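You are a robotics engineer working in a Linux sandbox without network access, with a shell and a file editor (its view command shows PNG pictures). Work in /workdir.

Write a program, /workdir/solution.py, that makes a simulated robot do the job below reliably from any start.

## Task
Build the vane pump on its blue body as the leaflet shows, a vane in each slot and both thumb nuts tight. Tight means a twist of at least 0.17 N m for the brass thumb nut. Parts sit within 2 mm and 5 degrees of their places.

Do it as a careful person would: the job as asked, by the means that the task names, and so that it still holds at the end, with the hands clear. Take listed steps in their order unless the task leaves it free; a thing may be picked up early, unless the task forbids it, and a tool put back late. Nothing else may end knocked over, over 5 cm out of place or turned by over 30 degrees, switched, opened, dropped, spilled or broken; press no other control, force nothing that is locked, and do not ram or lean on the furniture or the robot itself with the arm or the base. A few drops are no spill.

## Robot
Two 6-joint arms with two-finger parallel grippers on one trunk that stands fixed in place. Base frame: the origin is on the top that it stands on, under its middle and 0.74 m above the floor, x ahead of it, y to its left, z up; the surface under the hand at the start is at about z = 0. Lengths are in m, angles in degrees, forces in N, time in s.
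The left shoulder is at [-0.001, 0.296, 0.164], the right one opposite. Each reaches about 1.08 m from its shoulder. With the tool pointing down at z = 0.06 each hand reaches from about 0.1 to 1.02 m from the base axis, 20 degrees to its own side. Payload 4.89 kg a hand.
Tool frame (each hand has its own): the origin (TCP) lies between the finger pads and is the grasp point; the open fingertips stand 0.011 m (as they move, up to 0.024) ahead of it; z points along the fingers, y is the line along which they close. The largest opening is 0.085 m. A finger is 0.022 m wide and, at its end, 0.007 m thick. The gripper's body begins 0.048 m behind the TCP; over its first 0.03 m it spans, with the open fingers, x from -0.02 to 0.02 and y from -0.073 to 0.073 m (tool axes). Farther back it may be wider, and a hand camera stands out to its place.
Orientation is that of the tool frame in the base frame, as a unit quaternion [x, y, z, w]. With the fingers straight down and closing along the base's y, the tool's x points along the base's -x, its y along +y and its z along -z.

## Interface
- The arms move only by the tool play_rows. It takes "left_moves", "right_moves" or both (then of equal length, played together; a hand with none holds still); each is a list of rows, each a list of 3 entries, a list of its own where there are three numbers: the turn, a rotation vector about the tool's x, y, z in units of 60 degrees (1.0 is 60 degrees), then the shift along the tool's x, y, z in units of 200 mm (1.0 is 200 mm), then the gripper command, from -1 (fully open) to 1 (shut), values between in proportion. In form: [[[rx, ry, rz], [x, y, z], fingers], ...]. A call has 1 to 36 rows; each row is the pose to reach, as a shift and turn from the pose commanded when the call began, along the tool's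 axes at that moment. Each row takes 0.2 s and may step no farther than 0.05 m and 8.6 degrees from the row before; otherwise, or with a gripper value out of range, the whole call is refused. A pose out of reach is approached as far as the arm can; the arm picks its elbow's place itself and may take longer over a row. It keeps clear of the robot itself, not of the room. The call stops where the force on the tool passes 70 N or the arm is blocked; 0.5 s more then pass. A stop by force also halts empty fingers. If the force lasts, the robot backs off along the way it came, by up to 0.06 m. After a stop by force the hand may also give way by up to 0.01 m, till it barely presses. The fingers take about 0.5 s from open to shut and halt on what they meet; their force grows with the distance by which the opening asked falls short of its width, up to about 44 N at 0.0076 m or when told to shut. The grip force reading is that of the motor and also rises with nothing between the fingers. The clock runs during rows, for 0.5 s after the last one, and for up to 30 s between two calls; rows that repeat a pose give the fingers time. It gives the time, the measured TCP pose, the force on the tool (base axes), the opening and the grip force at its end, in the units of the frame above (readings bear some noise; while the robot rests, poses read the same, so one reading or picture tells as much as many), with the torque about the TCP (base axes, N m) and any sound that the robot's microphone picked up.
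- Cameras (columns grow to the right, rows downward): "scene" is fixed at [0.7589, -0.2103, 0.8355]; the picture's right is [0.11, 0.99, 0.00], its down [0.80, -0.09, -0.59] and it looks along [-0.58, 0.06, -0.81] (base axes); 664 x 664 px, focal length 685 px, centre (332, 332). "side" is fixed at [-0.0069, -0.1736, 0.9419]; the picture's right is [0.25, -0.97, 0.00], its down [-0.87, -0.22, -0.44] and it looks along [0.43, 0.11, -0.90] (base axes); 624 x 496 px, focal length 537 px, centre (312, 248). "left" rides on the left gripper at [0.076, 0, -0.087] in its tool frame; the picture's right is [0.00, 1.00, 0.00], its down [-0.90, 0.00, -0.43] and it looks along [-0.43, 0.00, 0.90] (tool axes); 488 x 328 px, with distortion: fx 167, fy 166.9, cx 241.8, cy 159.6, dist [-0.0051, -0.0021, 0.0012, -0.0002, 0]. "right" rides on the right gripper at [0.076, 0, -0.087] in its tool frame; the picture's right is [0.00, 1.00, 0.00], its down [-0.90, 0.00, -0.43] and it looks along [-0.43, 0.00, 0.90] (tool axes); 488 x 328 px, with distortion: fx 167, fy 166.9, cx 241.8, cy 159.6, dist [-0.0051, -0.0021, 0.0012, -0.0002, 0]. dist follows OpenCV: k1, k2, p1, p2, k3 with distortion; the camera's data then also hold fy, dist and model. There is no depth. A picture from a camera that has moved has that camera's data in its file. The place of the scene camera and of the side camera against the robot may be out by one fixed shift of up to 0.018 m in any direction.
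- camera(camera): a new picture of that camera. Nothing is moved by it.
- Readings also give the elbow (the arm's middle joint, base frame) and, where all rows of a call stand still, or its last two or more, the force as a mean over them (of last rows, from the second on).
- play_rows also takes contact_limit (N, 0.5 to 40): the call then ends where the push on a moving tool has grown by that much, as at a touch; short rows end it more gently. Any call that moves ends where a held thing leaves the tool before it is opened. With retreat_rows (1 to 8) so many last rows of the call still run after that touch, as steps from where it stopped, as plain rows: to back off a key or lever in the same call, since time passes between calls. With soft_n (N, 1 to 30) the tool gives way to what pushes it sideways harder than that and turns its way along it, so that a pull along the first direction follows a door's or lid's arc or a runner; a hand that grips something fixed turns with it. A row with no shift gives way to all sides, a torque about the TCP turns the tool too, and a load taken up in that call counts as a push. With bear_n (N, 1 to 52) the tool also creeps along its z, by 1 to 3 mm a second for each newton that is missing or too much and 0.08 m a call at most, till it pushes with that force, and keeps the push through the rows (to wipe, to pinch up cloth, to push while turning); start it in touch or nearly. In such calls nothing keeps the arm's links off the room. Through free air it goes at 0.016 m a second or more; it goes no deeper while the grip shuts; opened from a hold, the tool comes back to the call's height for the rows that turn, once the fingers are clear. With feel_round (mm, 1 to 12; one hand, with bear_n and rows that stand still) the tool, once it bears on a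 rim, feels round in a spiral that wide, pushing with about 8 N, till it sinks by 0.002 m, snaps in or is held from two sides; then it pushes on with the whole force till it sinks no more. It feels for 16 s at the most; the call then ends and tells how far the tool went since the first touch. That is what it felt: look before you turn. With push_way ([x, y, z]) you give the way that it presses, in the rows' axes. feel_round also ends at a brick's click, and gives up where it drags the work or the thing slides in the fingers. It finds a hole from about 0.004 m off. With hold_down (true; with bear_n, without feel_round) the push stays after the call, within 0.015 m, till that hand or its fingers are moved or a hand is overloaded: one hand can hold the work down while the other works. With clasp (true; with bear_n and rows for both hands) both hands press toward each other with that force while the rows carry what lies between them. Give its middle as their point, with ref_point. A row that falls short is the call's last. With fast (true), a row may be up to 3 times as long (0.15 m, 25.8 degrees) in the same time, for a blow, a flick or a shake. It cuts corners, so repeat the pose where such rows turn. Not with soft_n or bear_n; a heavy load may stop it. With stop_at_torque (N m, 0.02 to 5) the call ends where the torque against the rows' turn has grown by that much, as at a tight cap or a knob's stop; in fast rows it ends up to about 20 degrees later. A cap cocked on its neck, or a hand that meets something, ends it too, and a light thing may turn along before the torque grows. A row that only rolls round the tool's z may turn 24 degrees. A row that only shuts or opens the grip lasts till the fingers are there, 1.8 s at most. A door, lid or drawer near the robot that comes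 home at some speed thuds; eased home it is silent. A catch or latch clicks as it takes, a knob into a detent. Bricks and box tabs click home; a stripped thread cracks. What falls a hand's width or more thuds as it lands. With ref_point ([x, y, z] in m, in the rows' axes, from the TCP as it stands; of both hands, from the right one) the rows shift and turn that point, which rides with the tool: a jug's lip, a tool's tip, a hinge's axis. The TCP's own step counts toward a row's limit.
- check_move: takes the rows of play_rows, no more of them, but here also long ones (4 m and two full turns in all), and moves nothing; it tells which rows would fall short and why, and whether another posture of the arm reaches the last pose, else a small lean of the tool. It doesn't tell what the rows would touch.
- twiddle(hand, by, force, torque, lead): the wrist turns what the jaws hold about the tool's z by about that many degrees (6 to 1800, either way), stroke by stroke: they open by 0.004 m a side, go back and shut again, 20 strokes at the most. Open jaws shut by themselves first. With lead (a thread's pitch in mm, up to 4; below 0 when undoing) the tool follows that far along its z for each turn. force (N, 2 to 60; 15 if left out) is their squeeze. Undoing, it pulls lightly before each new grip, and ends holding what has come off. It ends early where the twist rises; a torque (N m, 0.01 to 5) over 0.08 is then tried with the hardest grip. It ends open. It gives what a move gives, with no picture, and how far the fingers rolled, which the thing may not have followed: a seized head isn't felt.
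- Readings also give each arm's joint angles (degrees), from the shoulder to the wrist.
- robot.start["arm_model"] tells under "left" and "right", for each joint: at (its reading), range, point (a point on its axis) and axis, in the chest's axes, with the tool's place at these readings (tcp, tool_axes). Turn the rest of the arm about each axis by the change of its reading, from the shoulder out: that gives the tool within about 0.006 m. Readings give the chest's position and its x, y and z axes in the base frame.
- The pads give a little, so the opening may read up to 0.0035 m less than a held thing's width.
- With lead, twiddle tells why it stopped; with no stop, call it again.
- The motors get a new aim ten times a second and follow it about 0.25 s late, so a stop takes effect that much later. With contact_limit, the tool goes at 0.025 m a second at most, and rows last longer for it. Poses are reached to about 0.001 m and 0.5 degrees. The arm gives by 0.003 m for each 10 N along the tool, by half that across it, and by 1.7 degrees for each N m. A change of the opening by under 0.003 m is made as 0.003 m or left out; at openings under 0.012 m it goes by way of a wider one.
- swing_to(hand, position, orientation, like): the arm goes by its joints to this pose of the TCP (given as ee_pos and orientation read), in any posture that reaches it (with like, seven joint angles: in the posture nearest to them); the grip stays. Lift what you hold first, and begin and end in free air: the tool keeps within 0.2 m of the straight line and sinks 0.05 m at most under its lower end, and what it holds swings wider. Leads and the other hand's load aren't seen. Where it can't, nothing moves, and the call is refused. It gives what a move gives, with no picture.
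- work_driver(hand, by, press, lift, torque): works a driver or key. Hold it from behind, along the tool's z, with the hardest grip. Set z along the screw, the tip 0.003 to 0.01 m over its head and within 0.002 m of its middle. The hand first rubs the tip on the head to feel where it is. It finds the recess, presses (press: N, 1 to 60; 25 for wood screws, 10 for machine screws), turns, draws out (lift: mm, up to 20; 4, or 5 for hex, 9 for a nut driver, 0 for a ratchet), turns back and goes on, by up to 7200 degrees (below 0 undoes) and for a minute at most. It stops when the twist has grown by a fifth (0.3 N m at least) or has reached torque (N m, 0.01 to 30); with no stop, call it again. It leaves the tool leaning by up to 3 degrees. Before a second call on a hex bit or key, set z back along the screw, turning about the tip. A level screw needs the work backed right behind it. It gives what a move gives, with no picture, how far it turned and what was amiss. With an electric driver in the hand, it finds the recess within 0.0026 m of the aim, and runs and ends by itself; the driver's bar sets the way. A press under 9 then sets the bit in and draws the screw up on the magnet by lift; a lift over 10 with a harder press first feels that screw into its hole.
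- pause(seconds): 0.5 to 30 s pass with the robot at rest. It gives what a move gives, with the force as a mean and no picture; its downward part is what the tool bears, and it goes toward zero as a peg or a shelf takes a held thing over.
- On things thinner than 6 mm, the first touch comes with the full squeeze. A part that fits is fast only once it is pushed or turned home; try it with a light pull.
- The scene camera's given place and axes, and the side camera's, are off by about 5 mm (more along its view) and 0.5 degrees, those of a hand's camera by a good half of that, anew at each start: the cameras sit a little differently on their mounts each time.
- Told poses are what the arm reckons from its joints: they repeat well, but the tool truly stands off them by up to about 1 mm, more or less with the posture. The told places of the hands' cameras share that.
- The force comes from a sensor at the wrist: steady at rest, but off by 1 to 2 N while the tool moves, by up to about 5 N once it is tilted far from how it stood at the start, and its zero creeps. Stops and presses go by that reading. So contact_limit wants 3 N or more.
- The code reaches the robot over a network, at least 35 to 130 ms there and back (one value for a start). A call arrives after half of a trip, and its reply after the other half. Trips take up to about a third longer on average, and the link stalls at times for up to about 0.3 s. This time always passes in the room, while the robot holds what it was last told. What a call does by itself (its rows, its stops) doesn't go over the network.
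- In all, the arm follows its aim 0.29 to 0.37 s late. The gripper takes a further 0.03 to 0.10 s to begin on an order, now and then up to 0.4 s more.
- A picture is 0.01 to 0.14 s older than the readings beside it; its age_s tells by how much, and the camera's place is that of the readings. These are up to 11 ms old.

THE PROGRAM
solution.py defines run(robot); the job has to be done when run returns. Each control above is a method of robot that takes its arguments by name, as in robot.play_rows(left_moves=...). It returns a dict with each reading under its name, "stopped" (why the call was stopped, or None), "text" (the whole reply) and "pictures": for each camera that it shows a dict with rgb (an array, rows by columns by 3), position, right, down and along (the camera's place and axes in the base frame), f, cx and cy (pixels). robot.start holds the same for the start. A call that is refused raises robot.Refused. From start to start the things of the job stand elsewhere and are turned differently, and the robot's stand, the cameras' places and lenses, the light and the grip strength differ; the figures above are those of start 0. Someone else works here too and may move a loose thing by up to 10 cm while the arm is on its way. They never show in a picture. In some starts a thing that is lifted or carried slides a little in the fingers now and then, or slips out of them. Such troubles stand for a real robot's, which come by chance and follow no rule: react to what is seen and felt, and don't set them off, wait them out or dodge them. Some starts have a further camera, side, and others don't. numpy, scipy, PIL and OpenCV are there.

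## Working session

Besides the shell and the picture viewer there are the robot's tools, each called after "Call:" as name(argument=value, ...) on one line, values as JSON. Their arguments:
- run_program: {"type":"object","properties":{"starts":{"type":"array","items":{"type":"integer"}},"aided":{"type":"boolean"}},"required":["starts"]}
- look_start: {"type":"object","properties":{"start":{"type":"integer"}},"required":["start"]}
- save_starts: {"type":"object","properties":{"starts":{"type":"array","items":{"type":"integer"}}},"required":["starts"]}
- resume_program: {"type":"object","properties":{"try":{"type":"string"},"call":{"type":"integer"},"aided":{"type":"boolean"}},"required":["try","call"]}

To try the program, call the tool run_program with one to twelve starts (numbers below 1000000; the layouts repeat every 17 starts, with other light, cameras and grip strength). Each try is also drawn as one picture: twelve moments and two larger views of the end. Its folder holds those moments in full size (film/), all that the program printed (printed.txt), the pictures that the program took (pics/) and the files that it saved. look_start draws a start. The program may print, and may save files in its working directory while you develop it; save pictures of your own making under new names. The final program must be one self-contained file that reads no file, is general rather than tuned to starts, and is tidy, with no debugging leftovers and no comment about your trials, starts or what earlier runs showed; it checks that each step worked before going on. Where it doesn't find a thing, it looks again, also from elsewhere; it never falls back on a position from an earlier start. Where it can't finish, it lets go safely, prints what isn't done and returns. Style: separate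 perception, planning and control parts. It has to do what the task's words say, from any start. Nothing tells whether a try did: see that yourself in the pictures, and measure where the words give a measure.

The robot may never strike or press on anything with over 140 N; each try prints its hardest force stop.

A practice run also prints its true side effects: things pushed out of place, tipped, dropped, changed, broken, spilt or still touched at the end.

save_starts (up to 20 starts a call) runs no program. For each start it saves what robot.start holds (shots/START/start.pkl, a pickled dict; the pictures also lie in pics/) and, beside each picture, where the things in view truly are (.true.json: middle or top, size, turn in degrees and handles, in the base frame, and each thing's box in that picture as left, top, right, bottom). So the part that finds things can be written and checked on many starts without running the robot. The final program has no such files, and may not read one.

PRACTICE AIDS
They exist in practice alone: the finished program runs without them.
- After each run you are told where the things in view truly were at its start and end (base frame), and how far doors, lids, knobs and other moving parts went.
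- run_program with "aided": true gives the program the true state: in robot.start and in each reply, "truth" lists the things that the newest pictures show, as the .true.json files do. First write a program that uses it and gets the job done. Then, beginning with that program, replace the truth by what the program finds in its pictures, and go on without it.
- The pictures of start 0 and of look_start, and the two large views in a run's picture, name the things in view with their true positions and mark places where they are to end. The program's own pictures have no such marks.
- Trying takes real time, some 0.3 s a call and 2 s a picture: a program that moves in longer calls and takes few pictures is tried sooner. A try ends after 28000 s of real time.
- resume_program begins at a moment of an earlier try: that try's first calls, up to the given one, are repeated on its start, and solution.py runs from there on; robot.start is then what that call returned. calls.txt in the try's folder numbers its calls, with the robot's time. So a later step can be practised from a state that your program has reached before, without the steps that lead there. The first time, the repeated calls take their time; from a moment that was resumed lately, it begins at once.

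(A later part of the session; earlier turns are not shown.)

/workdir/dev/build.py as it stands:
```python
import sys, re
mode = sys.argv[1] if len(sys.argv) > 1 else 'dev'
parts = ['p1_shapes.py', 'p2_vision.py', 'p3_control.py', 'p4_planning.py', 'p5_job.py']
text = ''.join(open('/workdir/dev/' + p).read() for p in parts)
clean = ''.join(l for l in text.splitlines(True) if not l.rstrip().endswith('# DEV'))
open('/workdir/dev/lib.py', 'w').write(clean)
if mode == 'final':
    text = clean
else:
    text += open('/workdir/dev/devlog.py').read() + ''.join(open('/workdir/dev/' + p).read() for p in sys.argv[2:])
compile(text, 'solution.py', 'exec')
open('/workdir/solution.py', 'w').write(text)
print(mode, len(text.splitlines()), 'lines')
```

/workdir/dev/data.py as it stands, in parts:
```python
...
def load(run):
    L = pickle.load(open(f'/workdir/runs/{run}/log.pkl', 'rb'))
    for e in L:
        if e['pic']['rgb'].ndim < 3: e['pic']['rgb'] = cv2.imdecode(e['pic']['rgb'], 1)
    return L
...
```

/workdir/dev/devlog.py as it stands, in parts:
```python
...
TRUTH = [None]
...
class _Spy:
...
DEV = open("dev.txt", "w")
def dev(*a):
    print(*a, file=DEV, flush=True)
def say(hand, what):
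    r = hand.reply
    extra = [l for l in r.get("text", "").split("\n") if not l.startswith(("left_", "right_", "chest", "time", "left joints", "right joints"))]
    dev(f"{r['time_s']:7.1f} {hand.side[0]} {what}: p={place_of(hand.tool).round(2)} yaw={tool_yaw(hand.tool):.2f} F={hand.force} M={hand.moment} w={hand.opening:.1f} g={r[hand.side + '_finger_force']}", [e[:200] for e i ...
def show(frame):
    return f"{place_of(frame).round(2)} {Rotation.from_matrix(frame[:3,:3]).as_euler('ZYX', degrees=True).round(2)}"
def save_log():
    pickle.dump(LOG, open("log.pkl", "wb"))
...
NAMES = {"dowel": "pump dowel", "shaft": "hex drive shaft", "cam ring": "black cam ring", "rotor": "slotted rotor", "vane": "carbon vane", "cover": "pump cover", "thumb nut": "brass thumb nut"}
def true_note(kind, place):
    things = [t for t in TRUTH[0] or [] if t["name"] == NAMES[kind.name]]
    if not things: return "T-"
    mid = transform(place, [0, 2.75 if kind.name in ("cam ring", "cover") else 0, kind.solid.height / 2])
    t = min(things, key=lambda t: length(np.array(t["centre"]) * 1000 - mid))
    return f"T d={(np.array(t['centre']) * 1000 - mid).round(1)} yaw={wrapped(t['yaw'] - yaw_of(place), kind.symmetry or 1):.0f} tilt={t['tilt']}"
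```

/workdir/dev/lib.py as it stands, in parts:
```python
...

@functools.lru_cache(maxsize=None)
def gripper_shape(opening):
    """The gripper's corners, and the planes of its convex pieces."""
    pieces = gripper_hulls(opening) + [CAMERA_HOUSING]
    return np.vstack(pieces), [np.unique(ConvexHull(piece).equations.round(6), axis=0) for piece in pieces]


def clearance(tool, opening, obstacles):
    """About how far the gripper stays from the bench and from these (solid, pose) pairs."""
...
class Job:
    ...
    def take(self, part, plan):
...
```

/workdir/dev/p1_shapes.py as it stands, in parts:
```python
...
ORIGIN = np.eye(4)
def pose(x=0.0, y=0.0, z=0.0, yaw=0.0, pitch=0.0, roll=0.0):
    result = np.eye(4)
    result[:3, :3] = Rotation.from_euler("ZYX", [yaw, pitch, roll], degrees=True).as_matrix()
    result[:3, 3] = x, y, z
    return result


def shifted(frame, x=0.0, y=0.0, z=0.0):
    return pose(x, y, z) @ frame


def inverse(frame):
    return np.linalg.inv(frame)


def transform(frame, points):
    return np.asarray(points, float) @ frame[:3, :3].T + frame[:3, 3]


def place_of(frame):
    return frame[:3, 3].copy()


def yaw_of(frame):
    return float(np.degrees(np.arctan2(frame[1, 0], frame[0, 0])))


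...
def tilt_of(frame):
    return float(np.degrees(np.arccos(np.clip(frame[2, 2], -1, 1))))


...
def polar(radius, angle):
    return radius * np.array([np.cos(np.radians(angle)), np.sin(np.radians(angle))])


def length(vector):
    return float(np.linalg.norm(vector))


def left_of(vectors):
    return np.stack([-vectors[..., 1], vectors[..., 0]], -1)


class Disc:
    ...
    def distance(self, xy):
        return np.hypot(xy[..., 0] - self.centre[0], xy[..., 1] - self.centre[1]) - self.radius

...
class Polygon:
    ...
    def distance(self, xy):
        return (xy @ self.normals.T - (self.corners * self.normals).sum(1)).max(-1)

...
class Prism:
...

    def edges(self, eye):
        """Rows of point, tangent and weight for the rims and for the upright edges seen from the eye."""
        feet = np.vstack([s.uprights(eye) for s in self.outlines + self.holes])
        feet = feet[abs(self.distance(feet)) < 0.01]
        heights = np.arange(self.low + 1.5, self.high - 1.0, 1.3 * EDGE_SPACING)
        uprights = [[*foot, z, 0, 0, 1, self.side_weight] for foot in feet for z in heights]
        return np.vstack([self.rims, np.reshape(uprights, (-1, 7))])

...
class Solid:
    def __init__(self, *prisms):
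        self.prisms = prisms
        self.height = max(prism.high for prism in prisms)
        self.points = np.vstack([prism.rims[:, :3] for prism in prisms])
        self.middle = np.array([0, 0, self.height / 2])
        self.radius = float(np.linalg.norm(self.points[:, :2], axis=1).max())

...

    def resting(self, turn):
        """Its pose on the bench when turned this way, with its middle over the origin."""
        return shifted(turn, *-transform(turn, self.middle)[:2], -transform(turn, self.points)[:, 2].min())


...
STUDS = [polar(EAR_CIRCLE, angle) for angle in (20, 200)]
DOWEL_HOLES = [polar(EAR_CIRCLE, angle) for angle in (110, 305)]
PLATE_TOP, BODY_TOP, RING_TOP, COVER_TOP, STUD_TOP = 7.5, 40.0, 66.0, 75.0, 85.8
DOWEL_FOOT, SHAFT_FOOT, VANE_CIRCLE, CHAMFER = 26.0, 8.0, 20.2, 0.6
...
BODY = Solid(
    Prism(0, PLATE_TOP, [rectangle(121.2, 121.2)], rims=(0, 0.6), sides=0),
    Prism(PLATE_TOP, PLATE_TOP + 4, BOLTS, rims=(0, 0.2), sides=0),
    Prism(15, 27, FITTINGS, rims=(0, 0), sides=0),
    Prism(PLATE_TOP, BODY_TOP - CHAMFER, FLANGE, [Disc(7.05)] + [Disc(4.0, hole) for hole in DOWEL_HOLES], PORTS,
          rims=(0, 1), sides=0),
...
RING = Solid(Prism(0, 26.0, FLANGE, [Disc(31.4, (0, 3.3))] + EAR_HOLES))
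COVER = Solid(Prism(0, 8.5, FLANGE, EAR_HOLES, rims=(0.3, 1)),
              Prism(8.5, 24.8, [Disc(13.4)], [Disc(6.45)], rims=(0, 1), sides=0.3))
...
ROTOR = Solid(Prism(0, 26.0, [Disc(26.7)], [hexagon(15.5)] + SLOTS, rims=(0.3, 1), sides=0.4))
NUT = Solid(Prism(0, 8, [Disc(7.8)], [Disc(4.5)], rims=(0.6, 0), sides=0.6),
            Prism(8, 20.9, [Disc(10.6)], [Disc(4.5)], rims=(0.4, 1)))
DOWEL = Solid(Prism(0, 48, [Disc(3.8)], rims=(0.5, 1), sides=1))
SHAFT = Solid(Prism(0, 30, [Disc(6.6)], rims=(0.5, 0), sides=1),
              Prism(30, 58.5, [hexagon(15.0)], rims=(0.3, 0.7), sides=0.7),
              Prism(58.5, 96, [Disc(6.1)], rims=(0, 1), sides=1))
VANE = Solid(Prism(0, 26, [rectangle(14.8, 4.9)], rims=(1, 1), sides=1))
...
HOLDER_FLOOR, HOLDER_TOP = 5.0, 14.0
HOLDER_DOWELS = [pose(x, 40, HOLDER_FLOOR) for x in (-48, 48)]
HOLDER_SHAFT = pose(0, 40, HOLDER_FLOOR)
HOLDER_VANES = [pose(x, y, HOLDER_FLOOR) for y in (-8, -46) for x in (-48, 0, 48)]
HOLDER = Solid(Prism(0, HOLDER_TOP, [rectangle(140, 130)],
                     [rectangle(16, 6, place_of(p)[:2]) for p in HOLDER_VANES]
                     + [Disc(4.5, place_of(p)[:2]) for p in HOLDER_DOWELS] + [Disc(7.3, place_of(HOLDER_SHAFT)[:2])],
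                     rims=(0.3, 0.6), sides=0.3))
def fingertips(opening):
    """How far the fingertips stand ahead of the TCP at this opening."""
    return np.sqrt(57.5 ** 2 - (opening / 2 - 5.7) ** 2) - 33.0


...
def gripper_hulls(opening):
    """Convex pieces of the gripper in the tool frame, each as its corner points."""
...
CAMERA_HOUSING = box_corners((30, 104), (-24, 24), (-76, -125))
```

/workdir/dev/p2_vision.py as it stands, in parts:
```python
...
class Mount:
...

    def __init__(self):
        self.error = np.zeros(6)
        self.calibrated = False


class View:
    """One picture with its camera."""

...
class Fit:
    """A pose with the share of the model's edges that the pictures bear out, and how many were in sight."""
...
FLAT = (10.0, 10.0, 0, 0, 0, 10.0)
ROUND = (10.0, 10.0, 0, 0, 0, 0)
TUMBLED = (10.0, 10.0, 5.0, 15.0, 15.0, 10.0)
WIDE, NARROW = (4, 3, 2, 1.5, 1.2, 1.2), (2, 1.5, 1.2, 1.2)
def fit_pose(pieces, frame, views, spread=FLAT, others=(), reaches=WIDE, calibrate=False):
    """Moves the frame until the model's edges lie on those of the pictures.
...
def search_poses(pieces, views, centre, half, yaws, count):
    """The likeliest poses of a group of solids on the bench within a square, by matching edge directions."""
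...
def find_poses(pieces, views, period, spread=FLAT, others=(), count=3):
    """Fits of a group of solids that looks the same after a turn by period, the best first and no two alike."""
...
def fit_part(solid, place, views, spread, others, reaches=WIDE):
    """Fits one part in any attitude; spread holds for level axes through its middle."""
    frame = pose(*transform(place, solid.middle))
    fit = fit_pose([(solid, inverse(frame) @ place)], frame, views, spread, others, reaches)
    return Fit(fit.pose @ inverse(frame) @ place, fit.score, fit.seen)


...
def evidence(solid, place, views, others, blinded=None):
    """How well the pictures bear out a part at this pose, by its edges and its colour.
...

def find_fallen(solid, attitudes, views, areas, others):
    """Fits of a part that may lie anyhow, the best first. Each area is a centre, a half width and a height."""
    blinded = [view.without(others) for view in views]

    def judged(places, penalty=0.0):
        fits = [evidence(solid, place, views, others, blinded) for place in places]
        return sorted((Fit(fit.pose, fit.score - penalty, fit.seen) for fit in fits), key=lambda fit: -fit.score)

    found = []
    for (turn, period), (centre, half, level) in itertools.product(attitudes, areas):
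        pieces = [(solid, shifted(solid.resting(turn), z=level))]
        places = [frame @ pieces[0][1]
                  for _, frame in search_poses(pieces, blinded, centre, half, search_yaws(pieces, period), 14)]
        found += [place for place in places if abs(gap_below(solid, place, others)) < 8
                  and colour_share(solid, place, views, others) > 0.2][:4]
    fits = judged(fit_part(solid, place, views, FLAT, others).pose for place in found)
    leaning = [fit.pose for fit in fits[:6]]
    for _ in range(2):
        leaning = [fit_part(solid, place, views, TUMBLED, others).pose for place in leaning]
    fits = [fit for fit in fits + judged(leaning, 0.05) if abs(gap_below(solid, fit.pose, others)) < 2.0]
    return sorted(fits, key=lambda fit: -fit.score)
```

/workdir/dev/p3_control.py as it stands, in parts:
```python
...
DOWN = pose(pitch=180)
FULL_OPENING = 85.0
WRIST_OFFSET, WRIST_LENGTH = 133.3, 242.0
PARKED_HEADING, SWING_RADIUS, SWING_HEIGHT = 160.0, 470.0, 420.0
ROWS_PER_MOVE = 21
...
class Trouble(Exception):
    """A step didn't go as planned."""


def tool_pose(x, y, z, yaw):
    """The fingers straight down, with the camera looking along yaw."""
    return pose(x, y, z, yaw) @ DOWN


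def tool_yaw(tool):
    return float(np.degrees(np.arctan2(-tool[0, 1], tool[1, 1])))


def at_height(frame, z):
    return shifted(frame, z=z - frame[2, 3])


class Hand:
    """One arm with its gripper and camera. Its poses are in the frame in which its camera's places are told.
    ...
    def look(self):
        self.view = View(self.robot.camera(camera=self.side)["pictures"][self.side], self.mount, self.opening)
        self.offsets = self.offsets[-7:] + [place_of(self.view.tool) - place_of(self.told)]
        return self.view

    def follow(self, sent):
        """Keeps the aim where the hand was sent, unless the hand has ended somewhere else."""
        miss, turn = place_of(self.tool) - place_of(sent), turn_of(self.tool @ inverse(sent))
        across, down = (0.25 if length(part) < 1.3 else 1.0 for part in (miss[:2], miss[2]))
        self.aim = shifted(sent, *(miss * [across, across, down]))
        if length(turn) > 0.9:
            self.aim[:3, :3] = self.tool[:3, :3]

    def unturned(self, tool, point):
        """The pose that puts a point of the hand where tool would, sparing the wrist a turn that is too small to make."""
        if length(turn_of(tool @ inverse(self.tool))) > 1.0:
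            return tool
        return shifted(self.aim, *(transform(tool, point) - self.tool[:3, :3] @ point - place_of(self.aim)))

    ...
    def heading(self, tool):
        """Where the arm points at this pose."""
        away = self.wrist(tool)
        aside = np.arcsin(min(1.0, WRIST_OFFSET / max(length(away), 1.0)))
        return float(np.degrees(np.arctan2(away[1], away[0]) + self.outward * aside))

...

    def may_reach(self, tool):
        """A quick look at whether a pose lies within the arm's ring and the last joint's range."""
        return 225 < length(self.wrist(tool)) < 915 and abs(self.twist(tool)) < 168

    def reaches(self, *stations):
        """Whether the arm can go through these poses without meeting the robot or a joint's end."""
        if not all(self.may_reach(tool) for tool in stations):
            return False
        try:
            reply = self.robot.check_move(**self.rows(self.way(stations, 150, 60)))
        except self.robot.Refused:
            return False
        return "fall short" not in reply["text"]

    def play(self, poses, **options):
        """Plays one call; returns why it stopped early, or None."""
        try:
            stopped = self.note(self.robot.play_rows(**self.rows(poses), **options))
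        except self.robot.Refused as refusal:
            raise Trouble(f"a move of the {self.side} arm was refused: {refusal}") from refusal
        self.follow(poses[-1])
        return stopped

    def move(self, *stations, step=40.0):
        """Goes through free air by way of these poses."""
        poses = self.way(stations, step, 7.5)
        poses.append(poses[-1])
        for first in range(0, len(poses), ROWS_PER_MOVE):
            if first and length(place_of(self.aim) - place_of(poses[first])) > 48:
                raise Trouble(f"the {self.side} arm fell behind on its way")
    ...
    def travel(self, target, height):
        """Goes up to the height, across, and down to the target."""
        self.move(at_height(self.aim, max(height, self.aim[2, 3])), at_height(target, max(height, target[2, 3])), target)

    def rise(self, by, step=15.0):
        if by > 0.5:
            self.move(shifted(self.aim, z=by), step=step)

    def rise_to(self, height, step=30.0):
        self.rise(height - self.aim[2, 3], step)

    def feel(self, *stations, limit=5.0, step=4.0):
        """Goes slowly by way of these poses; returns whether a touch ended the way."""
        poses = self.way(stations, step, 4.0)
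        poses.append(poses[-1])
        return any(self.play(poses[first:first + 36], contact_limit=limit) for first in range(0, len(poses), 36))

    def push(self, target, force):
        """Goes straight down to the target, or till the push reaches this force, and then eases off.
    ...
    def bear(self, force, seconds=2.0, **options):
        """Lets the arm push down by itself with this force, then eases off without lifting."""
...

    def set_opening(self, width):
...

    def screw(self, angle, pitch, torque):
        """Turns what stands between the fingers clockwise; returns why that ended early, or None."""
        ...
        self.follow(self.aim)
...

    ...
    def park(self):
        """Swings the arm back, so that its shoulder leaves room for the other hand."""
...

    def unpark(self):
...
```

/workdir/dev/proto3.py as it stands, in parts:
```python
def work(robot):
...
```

```bash
cd /workdir && python - <<'E'
import cv2,glob,numpy as np,json
ims=[cv2.resize(cv2.imread(glob.glob(f'shots/{s}/pics/*scene.png')[0]),(500,500)) for s in (3,5,9,14)]
cv2.imwrite('/tmp/a.png',np.vstack([np.hstack(ims[:2]),np.hstack(ims[2:])]))
t=json.load(open(glob.glob('shots/5/pics/*scene.true.json')[0]))
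t=t if isinstance(t,list) else t.get('things',t)
for x in t: print(x['name'],x.get('centre') or x.get('top'),x.get('size'))
E
```

```text
pump dowel [0.287, -0.086, 0.029] [0.008, 0.008, 0.048]
pump dowel [0.3, -0.181, 0.029] [0.008, 0.008, 0.048]
hex drive shaft [0.294, -0.134, 0.053] [0.015, 0.017, 0.096]
slotted rotor [0.182, 0.287, 0.013] [0.054, 0.053, 0.026]
carbon vane [0.202, -0.098, 0.018] [0.015, 0.005, 0.026]
carbon vane [0.209, -0.146, 0.018] [0.015, 0.005, 0.026]
carbon vane [0.215, -0.193, 0.018] [0.015, 0.005, 0.026]
carbon vane [0.239, -0.093, 0.018] [0.015, 0.005, 0.026]
carbon vane [0.246, -0.14, 0.018] [0.015, 0.005, 0.026]
carbon vane [0.253, -0.188, 0.018] [0.015, 0.005, 0.026]
black cam ring [0.153, 0.033, 0.013] [0.105, 0.099, 0.026]
pump cover [0.34, 0.249, 0.013] [0.105, 0.099, 0.025]
brass thumb nut [0.384, 0.019, 0.011] [0.022, 0.021, 0.021]
brass thumb nut [0.311, -0.268, 0.011] [0.022, 0.021, 0.021]
vane pump leaflet [0.596, 0.079, 0.133] [0.42, 0.193, 0.265]
bright steel gear [0.35, -0.34, 0.006] [0.052, 0.052, 0.012]
```

View /tmp/a.png

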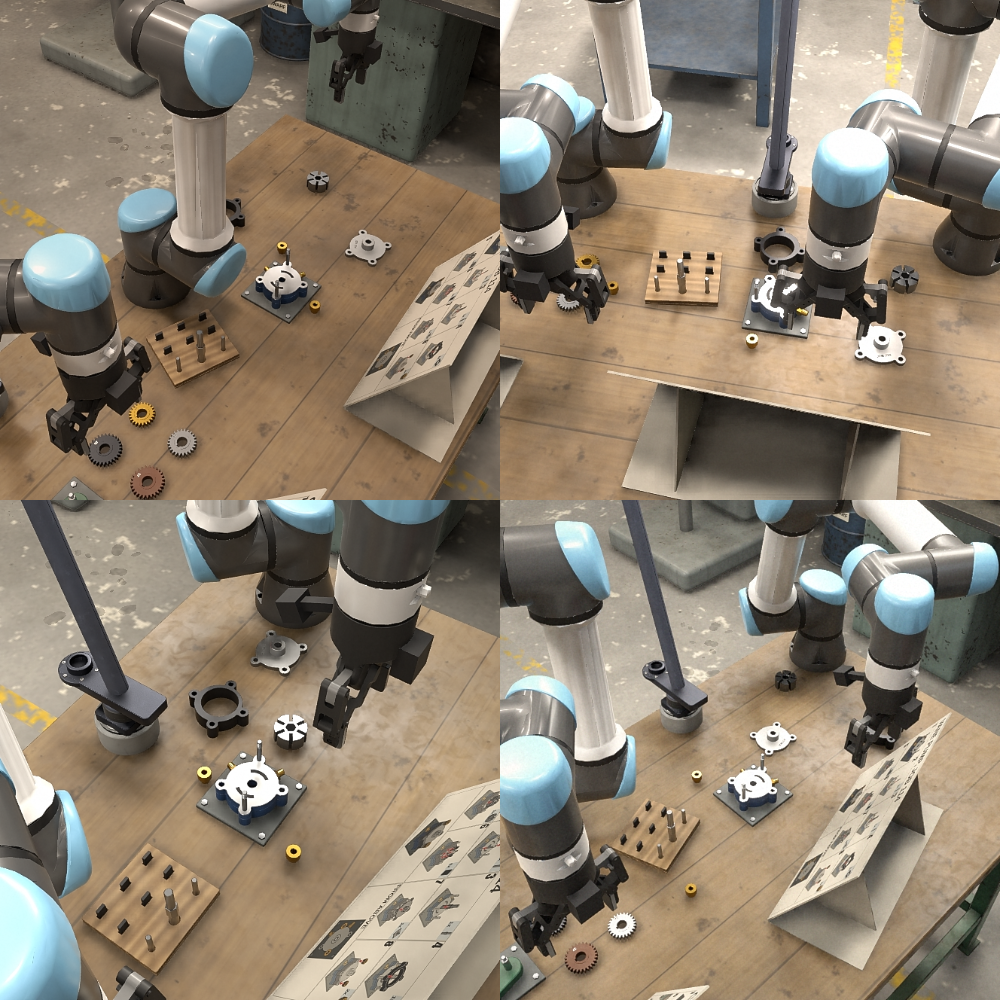

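```bash
cd /workdir/dev && python - <<'E'
s=open('p1_shapes.py').read()
s=s.replace('''        self.points = np.vstack([prism.rims[:, :3] for prism in prisms])
''','''        self.points = np.vstack([prism.points() for prism in prisms])
''')
s=s.replace('''    def edges(self, eye):
        """Rows of point, tangent''','''    def points(self):
        """Points on its rims and, more thinly, on the walls between them."""
        foot = self.rims[self.rims[:, 2] == self.low, :3]
        walls = [foot[::3] + [0, 0, rise] for rise in np.arange(10, self.high - self.low - 4, 10)]
        return np.vstack([self.rims[:, :3], *walls])

    def edges(self, eye):
        """Rows of point, tangent''')
s=s.replace('''    def resting(self, turn):''','''    def flipped(self, place):
        """The pose in which it takes up the same room with its ends changed over."""
        return place @ pose(z=self.height, pitch=180)

    def resting(self, turn):''')
s=s.replace('''def left_of(vectors):''','''def apart(one, other):
    """How far two spots or poses lie from each other, seen from above."""
    return length(np.subtract(*(item[:2, 3] if np.ndim(item) == 2 else item[:2] for item in (one, other))))


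def left_of(vectors):''')
s=s.replace('''def place_of(frame):
    return frame[:3, 3].copy()
''','''def place_of(frame):
    return frame[:3, 3].copy()


def spot_of(frame):
    return frame[:2, 3].copy()
''')
s=s.replace('''def inverse(frame):''','''def at_height(frame, z):
    return shifted(frame, z=z - frame[2, 3])


def inverse(frame):''')
s+='''

@functools.lru_cache(maxsize=None)
def gripper_shape(opening):
    """The corners of the gripper with its camera, and the planes of its convex pieces."""
    pieces = gripper_hulls(opening) + [CAMERA_HOUSING]
    return np.vstack(pieces), [np.unique(ConvexHull(piece).equations.round(6), axis=0) for piece in pieces]
'''
open('p1_shapes.py','w').write(s)

s=open('p3_control.py').read()
s=s.replace('''def at_height(frame, z):
    return shifted(frame, z=z - frame[2, 3])


''','''def lean_of(tool):
    return 180 - tilt_of(tool)


''')
s=s.replace('''WRIST_OFFSET, WRIST_LENGTH = 133.3, 242.0
''','''WRIST_OFFSET, WRIST_LENGTH, WRIST_LINK, WRIST_RADIUS, LOWEST_WRIST = 133.3, 242.0, 99.7, 55.0, 156.0
LEAFLET_FOOT, LEAFLET_SLOPE, MAST_RADIUS = 445.0, 0.5, 65.0
''')
s=s.replace('''    """A step didn't go as planned."""
''','''    """A move didn't go as planned."""
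''')
s=s.replace('''    def may_reach(self, tool):
        """A quick look at whether a pose lies within the arm's ring and the last joint's range."""
        return 225 < length(self.wrist(tool)) < 915 and abs(self.twist(tool)) < 168
''','''    def keeps_off_room(self, tool):
        """Whether a leaning hand and its wrist stay off the bench, the leaflet's stand and the mast on the trunk."""
        if lean_of(tool) < 18:
            return True
        wrist = transform(tool, [0, 0, -WRIST_LENGTH])
        outward = tool[:2, 2] @ polar(1.0, self.heading(tool))
        sinking = WRIST_LINK * max(outward, 0.0) / np.hypot(outward, tool[2, 2])
        points = np.vstack([transform(tool, gripper_shape(40)[0]), wrist + [WRIST_RADIUS, 0, 0]])
        return (wrist[2] - sinking > LOWEST_WRIST and length(wrist[:2]) > MAST_RADIUS + WRIST_RADIUS
                and (points[:, 0] - LEAFLET_SLOPE * points[:, 2]).max() < LEAFLET_FOOT
                and np.linalg.norm(points[:, :2], axis=1).min() > MAST_RADIUS)

    def may_reach(self, tool):
        """A quick look at whether a pose lies within the arm's ring and the last joint's range."""
        return 225 < length(self.wrist(tool)) < 915 and abs(self.twist(tool)) < 168 and self.keeps_off_room(tool)
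''')
s=s.replace('''        if not all(self.may_reach(tool) for tool in stations):
            return False
''','''        if not (all(map(self.may_reach, stations)) and all(map(self.keeps_off_room, self.way(stations, 60, 20)))):
            return False
''')
s=s.replace('''        self.follow(poses[-1])
        return stopped

    def move(''','''        self.follow(poses[-1])
        if stopped and "left the tool" in stopped:
            raise Trouble("the part slipped from the fingers")
        return stopped

    def settle(self):
        self.play([self.aim] * 5)

    def move(''')
open('p3_control.py','w').write(s)
E
cat > p4_planning.py <<'E'


# ====================================================================================== PLANNING

CLEAR_HEIGHT = 116.0
LOOK_HEIGHT, TRAVEL_HEIGHT, SURVEY_HEIGHT = 140.0, 150.0, 200.0
FRONT_LIMIT = 400.0
ALL_ROUND = tuple(range(0, 360, 30))
UPRIGHT, ON_SIDE, ON_FACE, UPSIDE_DOWN = ORIGIN, pose(pitch=90), pose(roll=90), pose(pitch=180)


@dataclass(frozen=True, eq=False)
class Kind:
    """How a sort of part is gripped and seated.

    The fingertips come down to grip_height, at one of the grip_yaws; room is what the open fingers add to the width,
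    and drop how far above its seat it may be let go. It looks the same after a turn by symmetry (0 if round).
    For a part that has fallen: the attitudes in which it comes to rest, each with such a turn, and the holds
    (heights, width and yaws, none if round) at which the pads can meet it.
    """
    name: str
    solid: Solid
    width: float
    grip_height: float
    symmetry: int
    spread: tuple
    attitudes: tuple
    holds: tuple
    grip_yaws: tuple = ALL_ROUND
    two_ended: bool = False
    room: float = 16.0
    drop: int = 0

    @property
    def thin(self):
        return self.width < 15

    def grasp(self, yaw, lean):
        """The tool's pose in the part's frame."""
        return pose(z=self.grip_height, yaw=yaw, pitch=lean) @ pose(z=fingertips(self.width)) @ DOWN

    def opening(self, width):
        return min(width + self.room, FULL_OPENING)

    def righted(self, place):
        """The same pose, told with the upper end up where the ends are alike."""
        return self.solid.flipped(place) if self.two_ended and tilt_of(place) > 90 else place


RING_YAWS = (155, 335, 72.5, 252.5, 145, 325, 165, 345)
DOWELS = Kind("dowel", DOWEL, 7.8, 34.0, 0, ROUND, ((UPRIGHT, 0), (ON_SIDE, 180)),
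              (((24, 32, 16, 40, 8), 7.8, ()),), two_ended=True)
SHAFTS = Kind("shaft", SHAFT, 12.0, 76.0, 60, GUIDED, ((UPRIGHT, 60), (UPSIDE_DOWN, 60), (ON_SIDE, 360)),
              (((44,), 16.5, ()), ((74, 86), 12.0, ()), ((14,), 13.2, ())))
RINGS = Kind("cam ring", RING, 80.0, 12.0, 360, FLAT, ((UPRIGHT, 360),), (((20,), 80.0, RING_YAWS),), RING_YAWS)
ROTORS = Kind("rotor", ROTOR, 53.4, 18.0, 60, FLAT, ((UPRIGHT, 60), (ON_SIDE, 180)),
              (((20, 6), 53.4, ()),), ALL_ROUND[1::2], two_ended=True, drop=16)
VANES = Kind("vane", VANE, 4.9, 16.0, 180, GUIDED, ((UPRIGHT, 180), (ON_FACE, 180), (ON_SIDE, 180)),
             (((19, 7, 22, 4, 13), 4.9, (0, 180)), ((19, 7, 22, 4, 13), 14.8, (90, 270))), (0, 180),
             two_ended=True, room=12.0, drop=19)
COVERS = Kind("cover", COVER, 27.5, 13.0, 360, FLAT, ((UPRIGHT, 360),), (((21,), 27.5, ()),), room=20.0)
NUTS = Kind("thumb nut", NUT, 21.4, 9.0, 0, ROUND, ((UPRIGHT, 0), (UPSIDE_DOWN, 0), (ON_SIDE, 360)),
            (((17, 12), 21.4, ()),))
HOLDER_SLOTS = {DOWELS: HOLDER_DOWELS, SHAFTS: [HOLDER_SHAFT], VANES: HOLDER_VANES}


@dataclass(frozen=True, eq=False)
class Step:
    """One part to fit, in the body's frame: its seat, the height at which its foot first meets the pump,
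    the height from which on it is guided, and the spot on its top that tells whether it is home."""
    name: str
    kind: Kind
    seat: np.ndarray
    entry: float
    guided: float
    spot: tuple


def leaflet_steps():
    steps = [Step(f"dowel {n + 1}", DOWELS, pose(*hole, DOWEL_FOOT), BODY_TOP, BODY_TOP - 1.4, (0, 0, 48))
             for n, hole in enumerate(DOWEL_HOLES)]
    steps += [Step("shaft", SHAFTS, pose(z=SHAFT_FOOT), BODY_TOP, BODY_TOP - 15, (0, 0, 96)),
              Step("cam ring", RINGS, pose(z=BODY_TOP), STUD_TOP, BODY_TOP + 4, (*polar(35, 252), 26)),
              Step("rotor", ROTORS, pose(z=BODY_TOP), SHAFT_FOOT + 96, RING_TOP - 6, (*polar(28, 90), 26))]
    steps += [Step(f"vane {n + 1}", VANES, pose(*polar(VANE_CIRCLE, 60 * n), BODY_TOP, 60 * n), RING_TOP, RING_TOP - 5,
                   (7, 0, 26)) for n in range(6)]
    steps += [Step("cover", COVERS, pose(z=RING_TOP), SHAFT_FOOT + 96, RING_TOP + 3, (*polar(30, 252), 9))]
    steps += [Step(f"thumb nut {n + 1}", NUTS, pose(*stud, COVER_TOP), STUD_TOP, STUD_TOP - 1.5, (0, 0, 21))
              for n, stud in enumerate(STUDS)]
    return steps


@dataclass
class Plan:
    """How a hand moves a part: the tool's pose in the part's frame, the width between the pads,
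    the part's pose at the end, and the height above that at which the hand lets go."""
    hand: Hand
    kind: Kind
    grasp: np.ndarray
    width: float
    goal: np.ndarray
    drop: float = 0.0

    @property
    def opening(self):
        return self.kind.opening(self.width)

    @property
    def held(self):
        """The part's pose while the hand holds it."""
        return self.hand.tool @ inverse(self.grasp)

    @property
    def carrying_height(self):
        """The tool's height at which the part passes over everything, however the hand is turned on the way."""
        points = transform(inverse(self.grasp), self.kind.solid.points)
        below = np.linalg.norm(points, axis=1).max() if lean_of(self.grasp) > 18 else points[:, 2].max()
        return max(TRAVEL_HEIGHT, CLEAR_HEIGHT + below)


def clearance(tool, opening, obstacles):
    """About how far the gripper stays from the bench and from these (solid, pose) pairs."""
    corners, hulls = gripper_shape(round(opening))
    corners = transform(tool, corners)
    gap = corners[:, 2].min()
    for solid, place in obstacles:
        if gap > 0 and apart(place, tool) < solid.radius + 200:
            points = transform(inverse(tool) @ place, solid.points)
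            gap = min(gap, solid.distance(transform(inverse(place), corners)).min(),
                      *((points @ planes[:, :3].T + planes[:, 3]).max(1).min() for planes in hulls))
    return float(gap)


def awkwardness(hand, tool):
    """Lower for an easy wrist, and for a hand that keeps back from what stands at the bench's far side."""
    front = transform(tool, gripper_shape(40)[0])[:, 0].max()
    return abs(hand.twist(tool)) / 60 + max(0.0, front - FRONT_LIMIT) / 15


def cheapest_first(options):
    return [option for _, option in sorted(options, key=lambda pair: pair[0])]


# ---- from the bench to the seat

def grasps(hand, kind, place, obstacles, leans):
    """The grasps of a standing part that touch nothing known, the easiest first."""
    options, opening = [], kind.opening(kind.width)
    for yaw, lean in itertools.product(kind.grip_yaws, leans):
        grasp = kind.grasp(yaw, lean)
        if hand.may_reach(place @ grasp) and clearance(place @ grasp, opening, [(kind.solid, place)]) > 1.5:
            gap = clearance(place @ grasp, opening, obstacles)
            if gap > 1.5:
                options.append((awkwardness(hand, place @ grasp) + max(0.0, 7 - gap) + abs(lean), grasp))
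    return cheapest_first(options)


def seatings(hand, kind, seat, grasp, obstacles):
    """A plan for each turn of the seat at which the hand has room to let go."""
    goals = [seat @ pose(yaw=yaw) for yaw in range(0, 360, kind.symmetry or 30)]
    for goal in sorted(goals, key=lambda goal: awkwardness(hand, goal @ grasp)):
        for drop in range((kind.drop + 1) * hand.may_reach(goal @ grasp)):
            tool = shifted(goal, z=drop) @ grasp
            if min(clearance(tool, opening, obstacles) for opening in (kind.width, kind.opening(kind.width))) > 1.5:
                yield Plan(hand, kind, grasp, kind.width, goal, drop)
                break


def fittings(hand, kind, place, seat, obstacles, leans):
    for grasp in grasps(hand, kind, place, obstacles, leans)[:16]:
        yield from itertools.islice(seatings(hand, kind, seat, grasp, obstacles), 3)


def within_reach(plan, place):
    """Whether the arm can take the part at this pose and bring it to the plan's goal."""
    first, last = shifted(place, z=-2) @ plan.grasp, shifted(plan.goal, z=plan.drop) @ plan.grasp
    over_first, over_last = (at_height(tool, plan.carrying_height) for tool in (first, last))
    return plan.hand.reaches(over_first, first, over_first, over_last, last)


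def centred(kind, grasp):
    """The grasp once the shut fingers have brought a standing part to their middle and in line with their pads."""
    grip = pose(z=kind.grip_height, yaw=180 * round(tool_yaw(grasp) / 180) if kind is VANES else tool_yaw(grasp))
    tool = inverse(grip) @ grasp
    return grip @ pose(tool[0, 3], 0, tool[2, 3], pitch=np.degrees(np.arctan2(-tool[0, 2], -tool[2, 2]))) @ DOWN


def plan_touch(hand, spot, obstacles):
    """The tool's pose with the shut fingertips on this spot, or None."""
    options = []
    for yaw, lean in itertools.product(range(0, 360, 15), (0, 8, 16)):
        tool = pose(*spot, yaw, lean) @ pose(z=fingertips(0)) @ DOWN
        if hand.may_reach(tool):
            gap = clearance(shifted(tool, z=5 + lean / 4), 0, obstacles)
            if gap > 1.5:
                options.append((awkwardness(hand, tool) + max(0.0, 4 - gap) + lean, tool))
    return next((tool for tool in cheapest_first(options)[:40] if hand.reaches(at_height(tool, TRAVEL_HEIGHT), tool)), None)


# ---- from wherever a part lies to a free spot

PAD_POSTURES = ((0, 0), (0, 8), (0, -8), (20, 11), (-20, -11), (-35, -11), (35, 11), (55, 11))
PAD_DEPTHS = (8.0, 5.0, 3.3, 1.9)


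def holds_at(kind, place):
    """Where the pads can meet a part in this attitude: frames in the part's own with y from pad to pad, and widths."""
    up = place[2, :3]
    level = np.degrees(np.arctan2(up[1], up[0]))
    round_yaws = ALL_ROUND if abs(up[2]) > 0.94 else (level, level + 180)
    holds = [(pose(z=z, yaw=yaw), width) for heights, width, yaws in kind.holds for z in heights
             for yaw in yaws or round_yaws]
    if kind.solid.height < 50:
        yaw = 90 * round(level / 90) if kind is VANES else level
        holds += [(pose(*kind.solid.middle, yaw, roll=roll), kind.solid.height) for roll in (90, -90)]
    return [(hold, width) for hold, width in holds if abs(up @ hold[:3, 1]) < 0.45]


def pinches(hand, kind, place, obstacles):
    """The grasps of a part in any attitude that touch nothing known, as hold, width and grasp, the surest first.

    A leaning hand takes the part with the lowest corner of its pads, so that it can turn it on the way.
    """
    options = []
    for (hold, width), (lean, across) in itertools.product(holds_at(kind, place), PAD_POSTURES):
        down = -(place @ hold)[2, :3]
        upright = hold @ pose(pitch=np.degrees(np.arctan2(down[0], down[2])))
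        for depth in PAD_DEPTHS:
            grasp = upright @ pose(z=depth, pitch=lean) @ pose(across, 0, -fingertips(width))
            tool, opening = place @ grasp, kind.opening(width)
            if not hand.may_reach(tool):
                break
            if clearance(tool, opening, [(kind.solid, place)] + obstacles) > 0.4:
                cramped = max(0.0, 3.4 - clearance(shifted(tool, z=3), opening, obstacles))
                off_middle = length(place_of(hold) - kind.solid.middle)
                cost = awkwardness(hand, tool) / 2 + 2 * cramped + off_middle / 10 + 8 / depth + abs(across) / 10
                options.append((cost, (hold, width, grasp)))
                break
    return cheapest_first(options)


def free_spots(hands, body, solid, near, obstacles):
    """Spots on the bench round the pump with room for a part, the roomiest and nearest to a place first."""
    options = []
    for x, y in itertools.product(range(160, 401, 40), range(-240, 241, 40)):
        spot = np.array([x, body[1, 3] + y])
        room = min(other.distance(transform(inverse(at), [[*spot, 3]]))[0] for other, at in obstacles)
        reaching = sum(290 < length(spot - hand.base) < 860 for hand in hands)
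        if reaching and room > 22 + max(solid.radius, solid.height / 2):
            options.append((apart(spot, near) - 3 * min(room, 90) - 150 * reaching, spot))
    return cheapest_first(options)


def settings_down(hand, kind, hold, width, grasp, tilt, spots, obstacles):
    """Plans that set a held part on one of the spots, with its axis this far from upright."""
    turns = [pose(pitch=pitch) @ inverse(at_height(hold, 0)) for pitch in (0, 90, 180, 270)]
    spare = 3.0 if tilt == 0 else -3.0
    for turn in turns:
        rest = kind.solid.resting(turn)
        if (abs(tilt_of(kind.righted(rest)) - tilt) < 1 and lean_of(rest @ grasp) < 58
                and clearance(shifted(rest, z=-spare) @ grasp, width, []) > 0):
            for spot in spots:
                goals = [pose(*spot, 0, yaw) @ rest for yaw in ALL_ROUND]
                goals = cheapest_first((awkwardness(hand, goal @ grasp), goal) for goal in goals
                                       if hand.may_reach(goal @ grasp))
                clear = (goal for goal in goals if clearance(shifted(goal, z=10) @ grasp, kind.opening(width), obstacles) > 6)
                yield from (Plan(hand, kind, grasp, width, goal) for goal in itertools.islice(clear, 2))


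def relocations(hand, kind, grips, tilt, spots, obstacles):
    for hold, width, grasp in grips:
        yield from itertools.islice(settings_down(hand, kind, hold, width, grasp, tilt, spots, obstacles), 4)


# ---- where to look from

def viewpoints(hand, spot, height, yaws, obstacles):
    """The poses within reach from which the hand's camera sees this spot on the bench, the easiest first."""
    options = [(awkwardness(hand, tool) + abs(ahead - 50) / 20, tool) for yaw in yaws for ahead in (50, -10, 110)
               for tool in [tool_pose(*(spot + polar(ahead, yaw)), height, yaw)] if hand.may_reach(tool)]
    return (tool for tool in cheapest_first(options)[:8]
            if (height >= LOOK_HEIGHT or low_enough_risk(tool, obstacles)) and hand.reaches(tool))


def low_enough_risk(tool, obstacles):
    front = transform(tool, gripper_shape(FULL_OPENING)[0])[:, 0].max()
    return front < LEAFLET_FOOT and clearance(tool, FULL_OPENING, obstacles) > 12


def calibration_poses(hand, spot):
    """Poses round a spot with the wrist turned three ways, which show where the camera sits on the tool."""
    for twist, ahead in ((-110, 0), (-110, 60), (0, 60), (0, 0), (110, 0), (110, 60)):
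        yaw = hand.heading(tool_pose(*spot, 0, 0)) + twist
        away = spot + polar(ahead, yaw) - hand.base
        tool = tool_pose(*(hand.base + away * max(1.0, 260 / length(away))), LOOK_HEIGHT, yaw)
        if hand.reaches(tool):
            yield tool


def search_spots(trail, body):
    """Spots to look at for a lost part: along its last way, then all over the work area from there outward."""
    way = [spot for start, end in zip(trail, trail[1:] + trail[-1:]) for spot in np.linspace(start, end, 9)]
    grid = [np.array([x, body[1, 3] + y]) for x in (130, 280, 430) for y in range(-450, 451, 150)]
    spots = []
    for spot in way + sorted(grid, key=lambda spot: min(apart(spot, near) for near in way)):
        if all(apart(spot, earlier) > 85 for earlier in spots):
            spots.append(spot)
    return spots
E
sed -i 's/^TUMBLED = /GUIDED = (10.0, 10.0, 0, 0, 0, 2.0)\nTUMBLED = /' p2_vision.py
cat > p5_job.py <<'E'


# ====================================================================================== THE JOB

THREAD_PITCH, NUT_TORQUE, NUT_TRIED, NUT_TIGHT = 1.25, 0.25, 0.215, 0.19
ATTEMPTS, HOME_WITHIN = 24, 1.6


class Hopeless(Exception):
    """The job can't be carried on."""


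@dataclass(eq=False)
class Part:
    """A loose part. place is None while it is lost or carried, and slot is its pose in the holder while it stands there."""
    kind: Kind
    slot: np.ndarray = None
    place: np.ndarray = None
    last_place: np.ndarray = None
    trail: list = field(default_factory=list)
    failed_at: list = field(default_factory=list)
    mishaps: int = 0

    @property
    def standing(self):
        return self.place is not None and tilt_of(self.place) < 3

    def lose(self):
        if self.place is not None:
            self.last_place, self.trail = self.place, [transform(self.place, self.kind.solid.middle)[:2]]
            self.place = self.slot = None

    def doubt(self, place):
        """What speaks against a pose: the tries that have already failed there."""
        middle = transform(place, self.kind.solid.middle)
        return 0.07 * sum(apart(middle, spot) < 8 for spot in self.failed_at)


class Bench:
    """The hands, and what is known of where things are. Each hand has its own pose of the body."""

    def __init__(self, robot):
        self.hands = [Hand(robot, "left"), Hand(robot, "right")]
        self.hand = self.hands[0]
        self.bodies = {}
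        self.holder = None
        self.parts = [Part(kind, slot) for kind, slots in HOLDER_SLOTS.items() for slot in slots]
        self.parts += [Part(kind) for kind in (ROTORS, COVERS, RINGS, NUTS, NUTS)]
        self.fitted = {}

    @property
    def body(self):
        return self.bodies[self.hand]

    def use(self, hand):
        for other in self.hands:
            if other is not hand:
                other.park()
        hand.unpark()
        self.hand = hand

    def ready_hands(self):
        """The calibrated hands, the one at work first."""
        return sorted(self.bodies, key=lambda hand: hand is not self.hand)

    def pump(self):
        return [(BODY, ORIGIN)] + [(step.kind.solid, place) for step, place in self.fitted.items()]

    def kit(self):
        return [(HOLDER, ORIGIN)] + [(part.kind.solid, part.slot) for part in self.parts if part.slot is not None]

    def things(self, *but):
        """All that is known to be on the bench, as (solid, pose) pairs."""
        things = [(solid, self.body @ place) for solid, place in self.pump()]
        things += [(part.kind.solid, part.place) for part in self.parts if part not in but and part.place is not None]
        return things + ([] if self.holder is None or HOLDER in but else [(HOLDER, self.holder)])

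    def beside_kit(self):
        return self.things(HOLDER, *(part for part in self.parts if part.slot is not None))

    def set_holder(self, place):
        self.holder = place
        for part in self.parts:
            if part.slot is not None:
                part.place = None if place is None else place @ part.slot

    def empty_slots(self, kind):
        return [slot for slot in HOLDER_SLOTS.get(kind, [])
                if self.holder is not None and not any(part.slot is slot for part in self.parts)]

    def surfaces(self, spot, half):
        """The level surfaces within a square on which a part may come to rest, as centre, half width and height."""
        tops = [PLATE_TOP, BODY_TOP] + [{RINGS: RING_TOP, COVERS: COVER_TOP}[step.kind] for step in self.fitted
                                        if step.kind in (RINGS, COVERS)]
        raised = [(self.body, 70, top) for top in tops] + [(self.holder, 85, HOLDER_TOP)] * (self.holder is not None)
        return [(spot, half, 0.0)] + [(spot, half, top) if half < size else (spot_of(frame), size, top)
                                      for frame, size, top in raised if apart(frame, spot) < half + size]

    def next_part(self, kind):
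        """The part of this kind to go on with: one on the pump, else the easiest to take."""
        def order(part):
            on_pump = part.place is not None and apart(part.place, self.body) < 60
            return part.mishaps // 4, not on_pump, part.place is None, not part.standing, part.slot is not None

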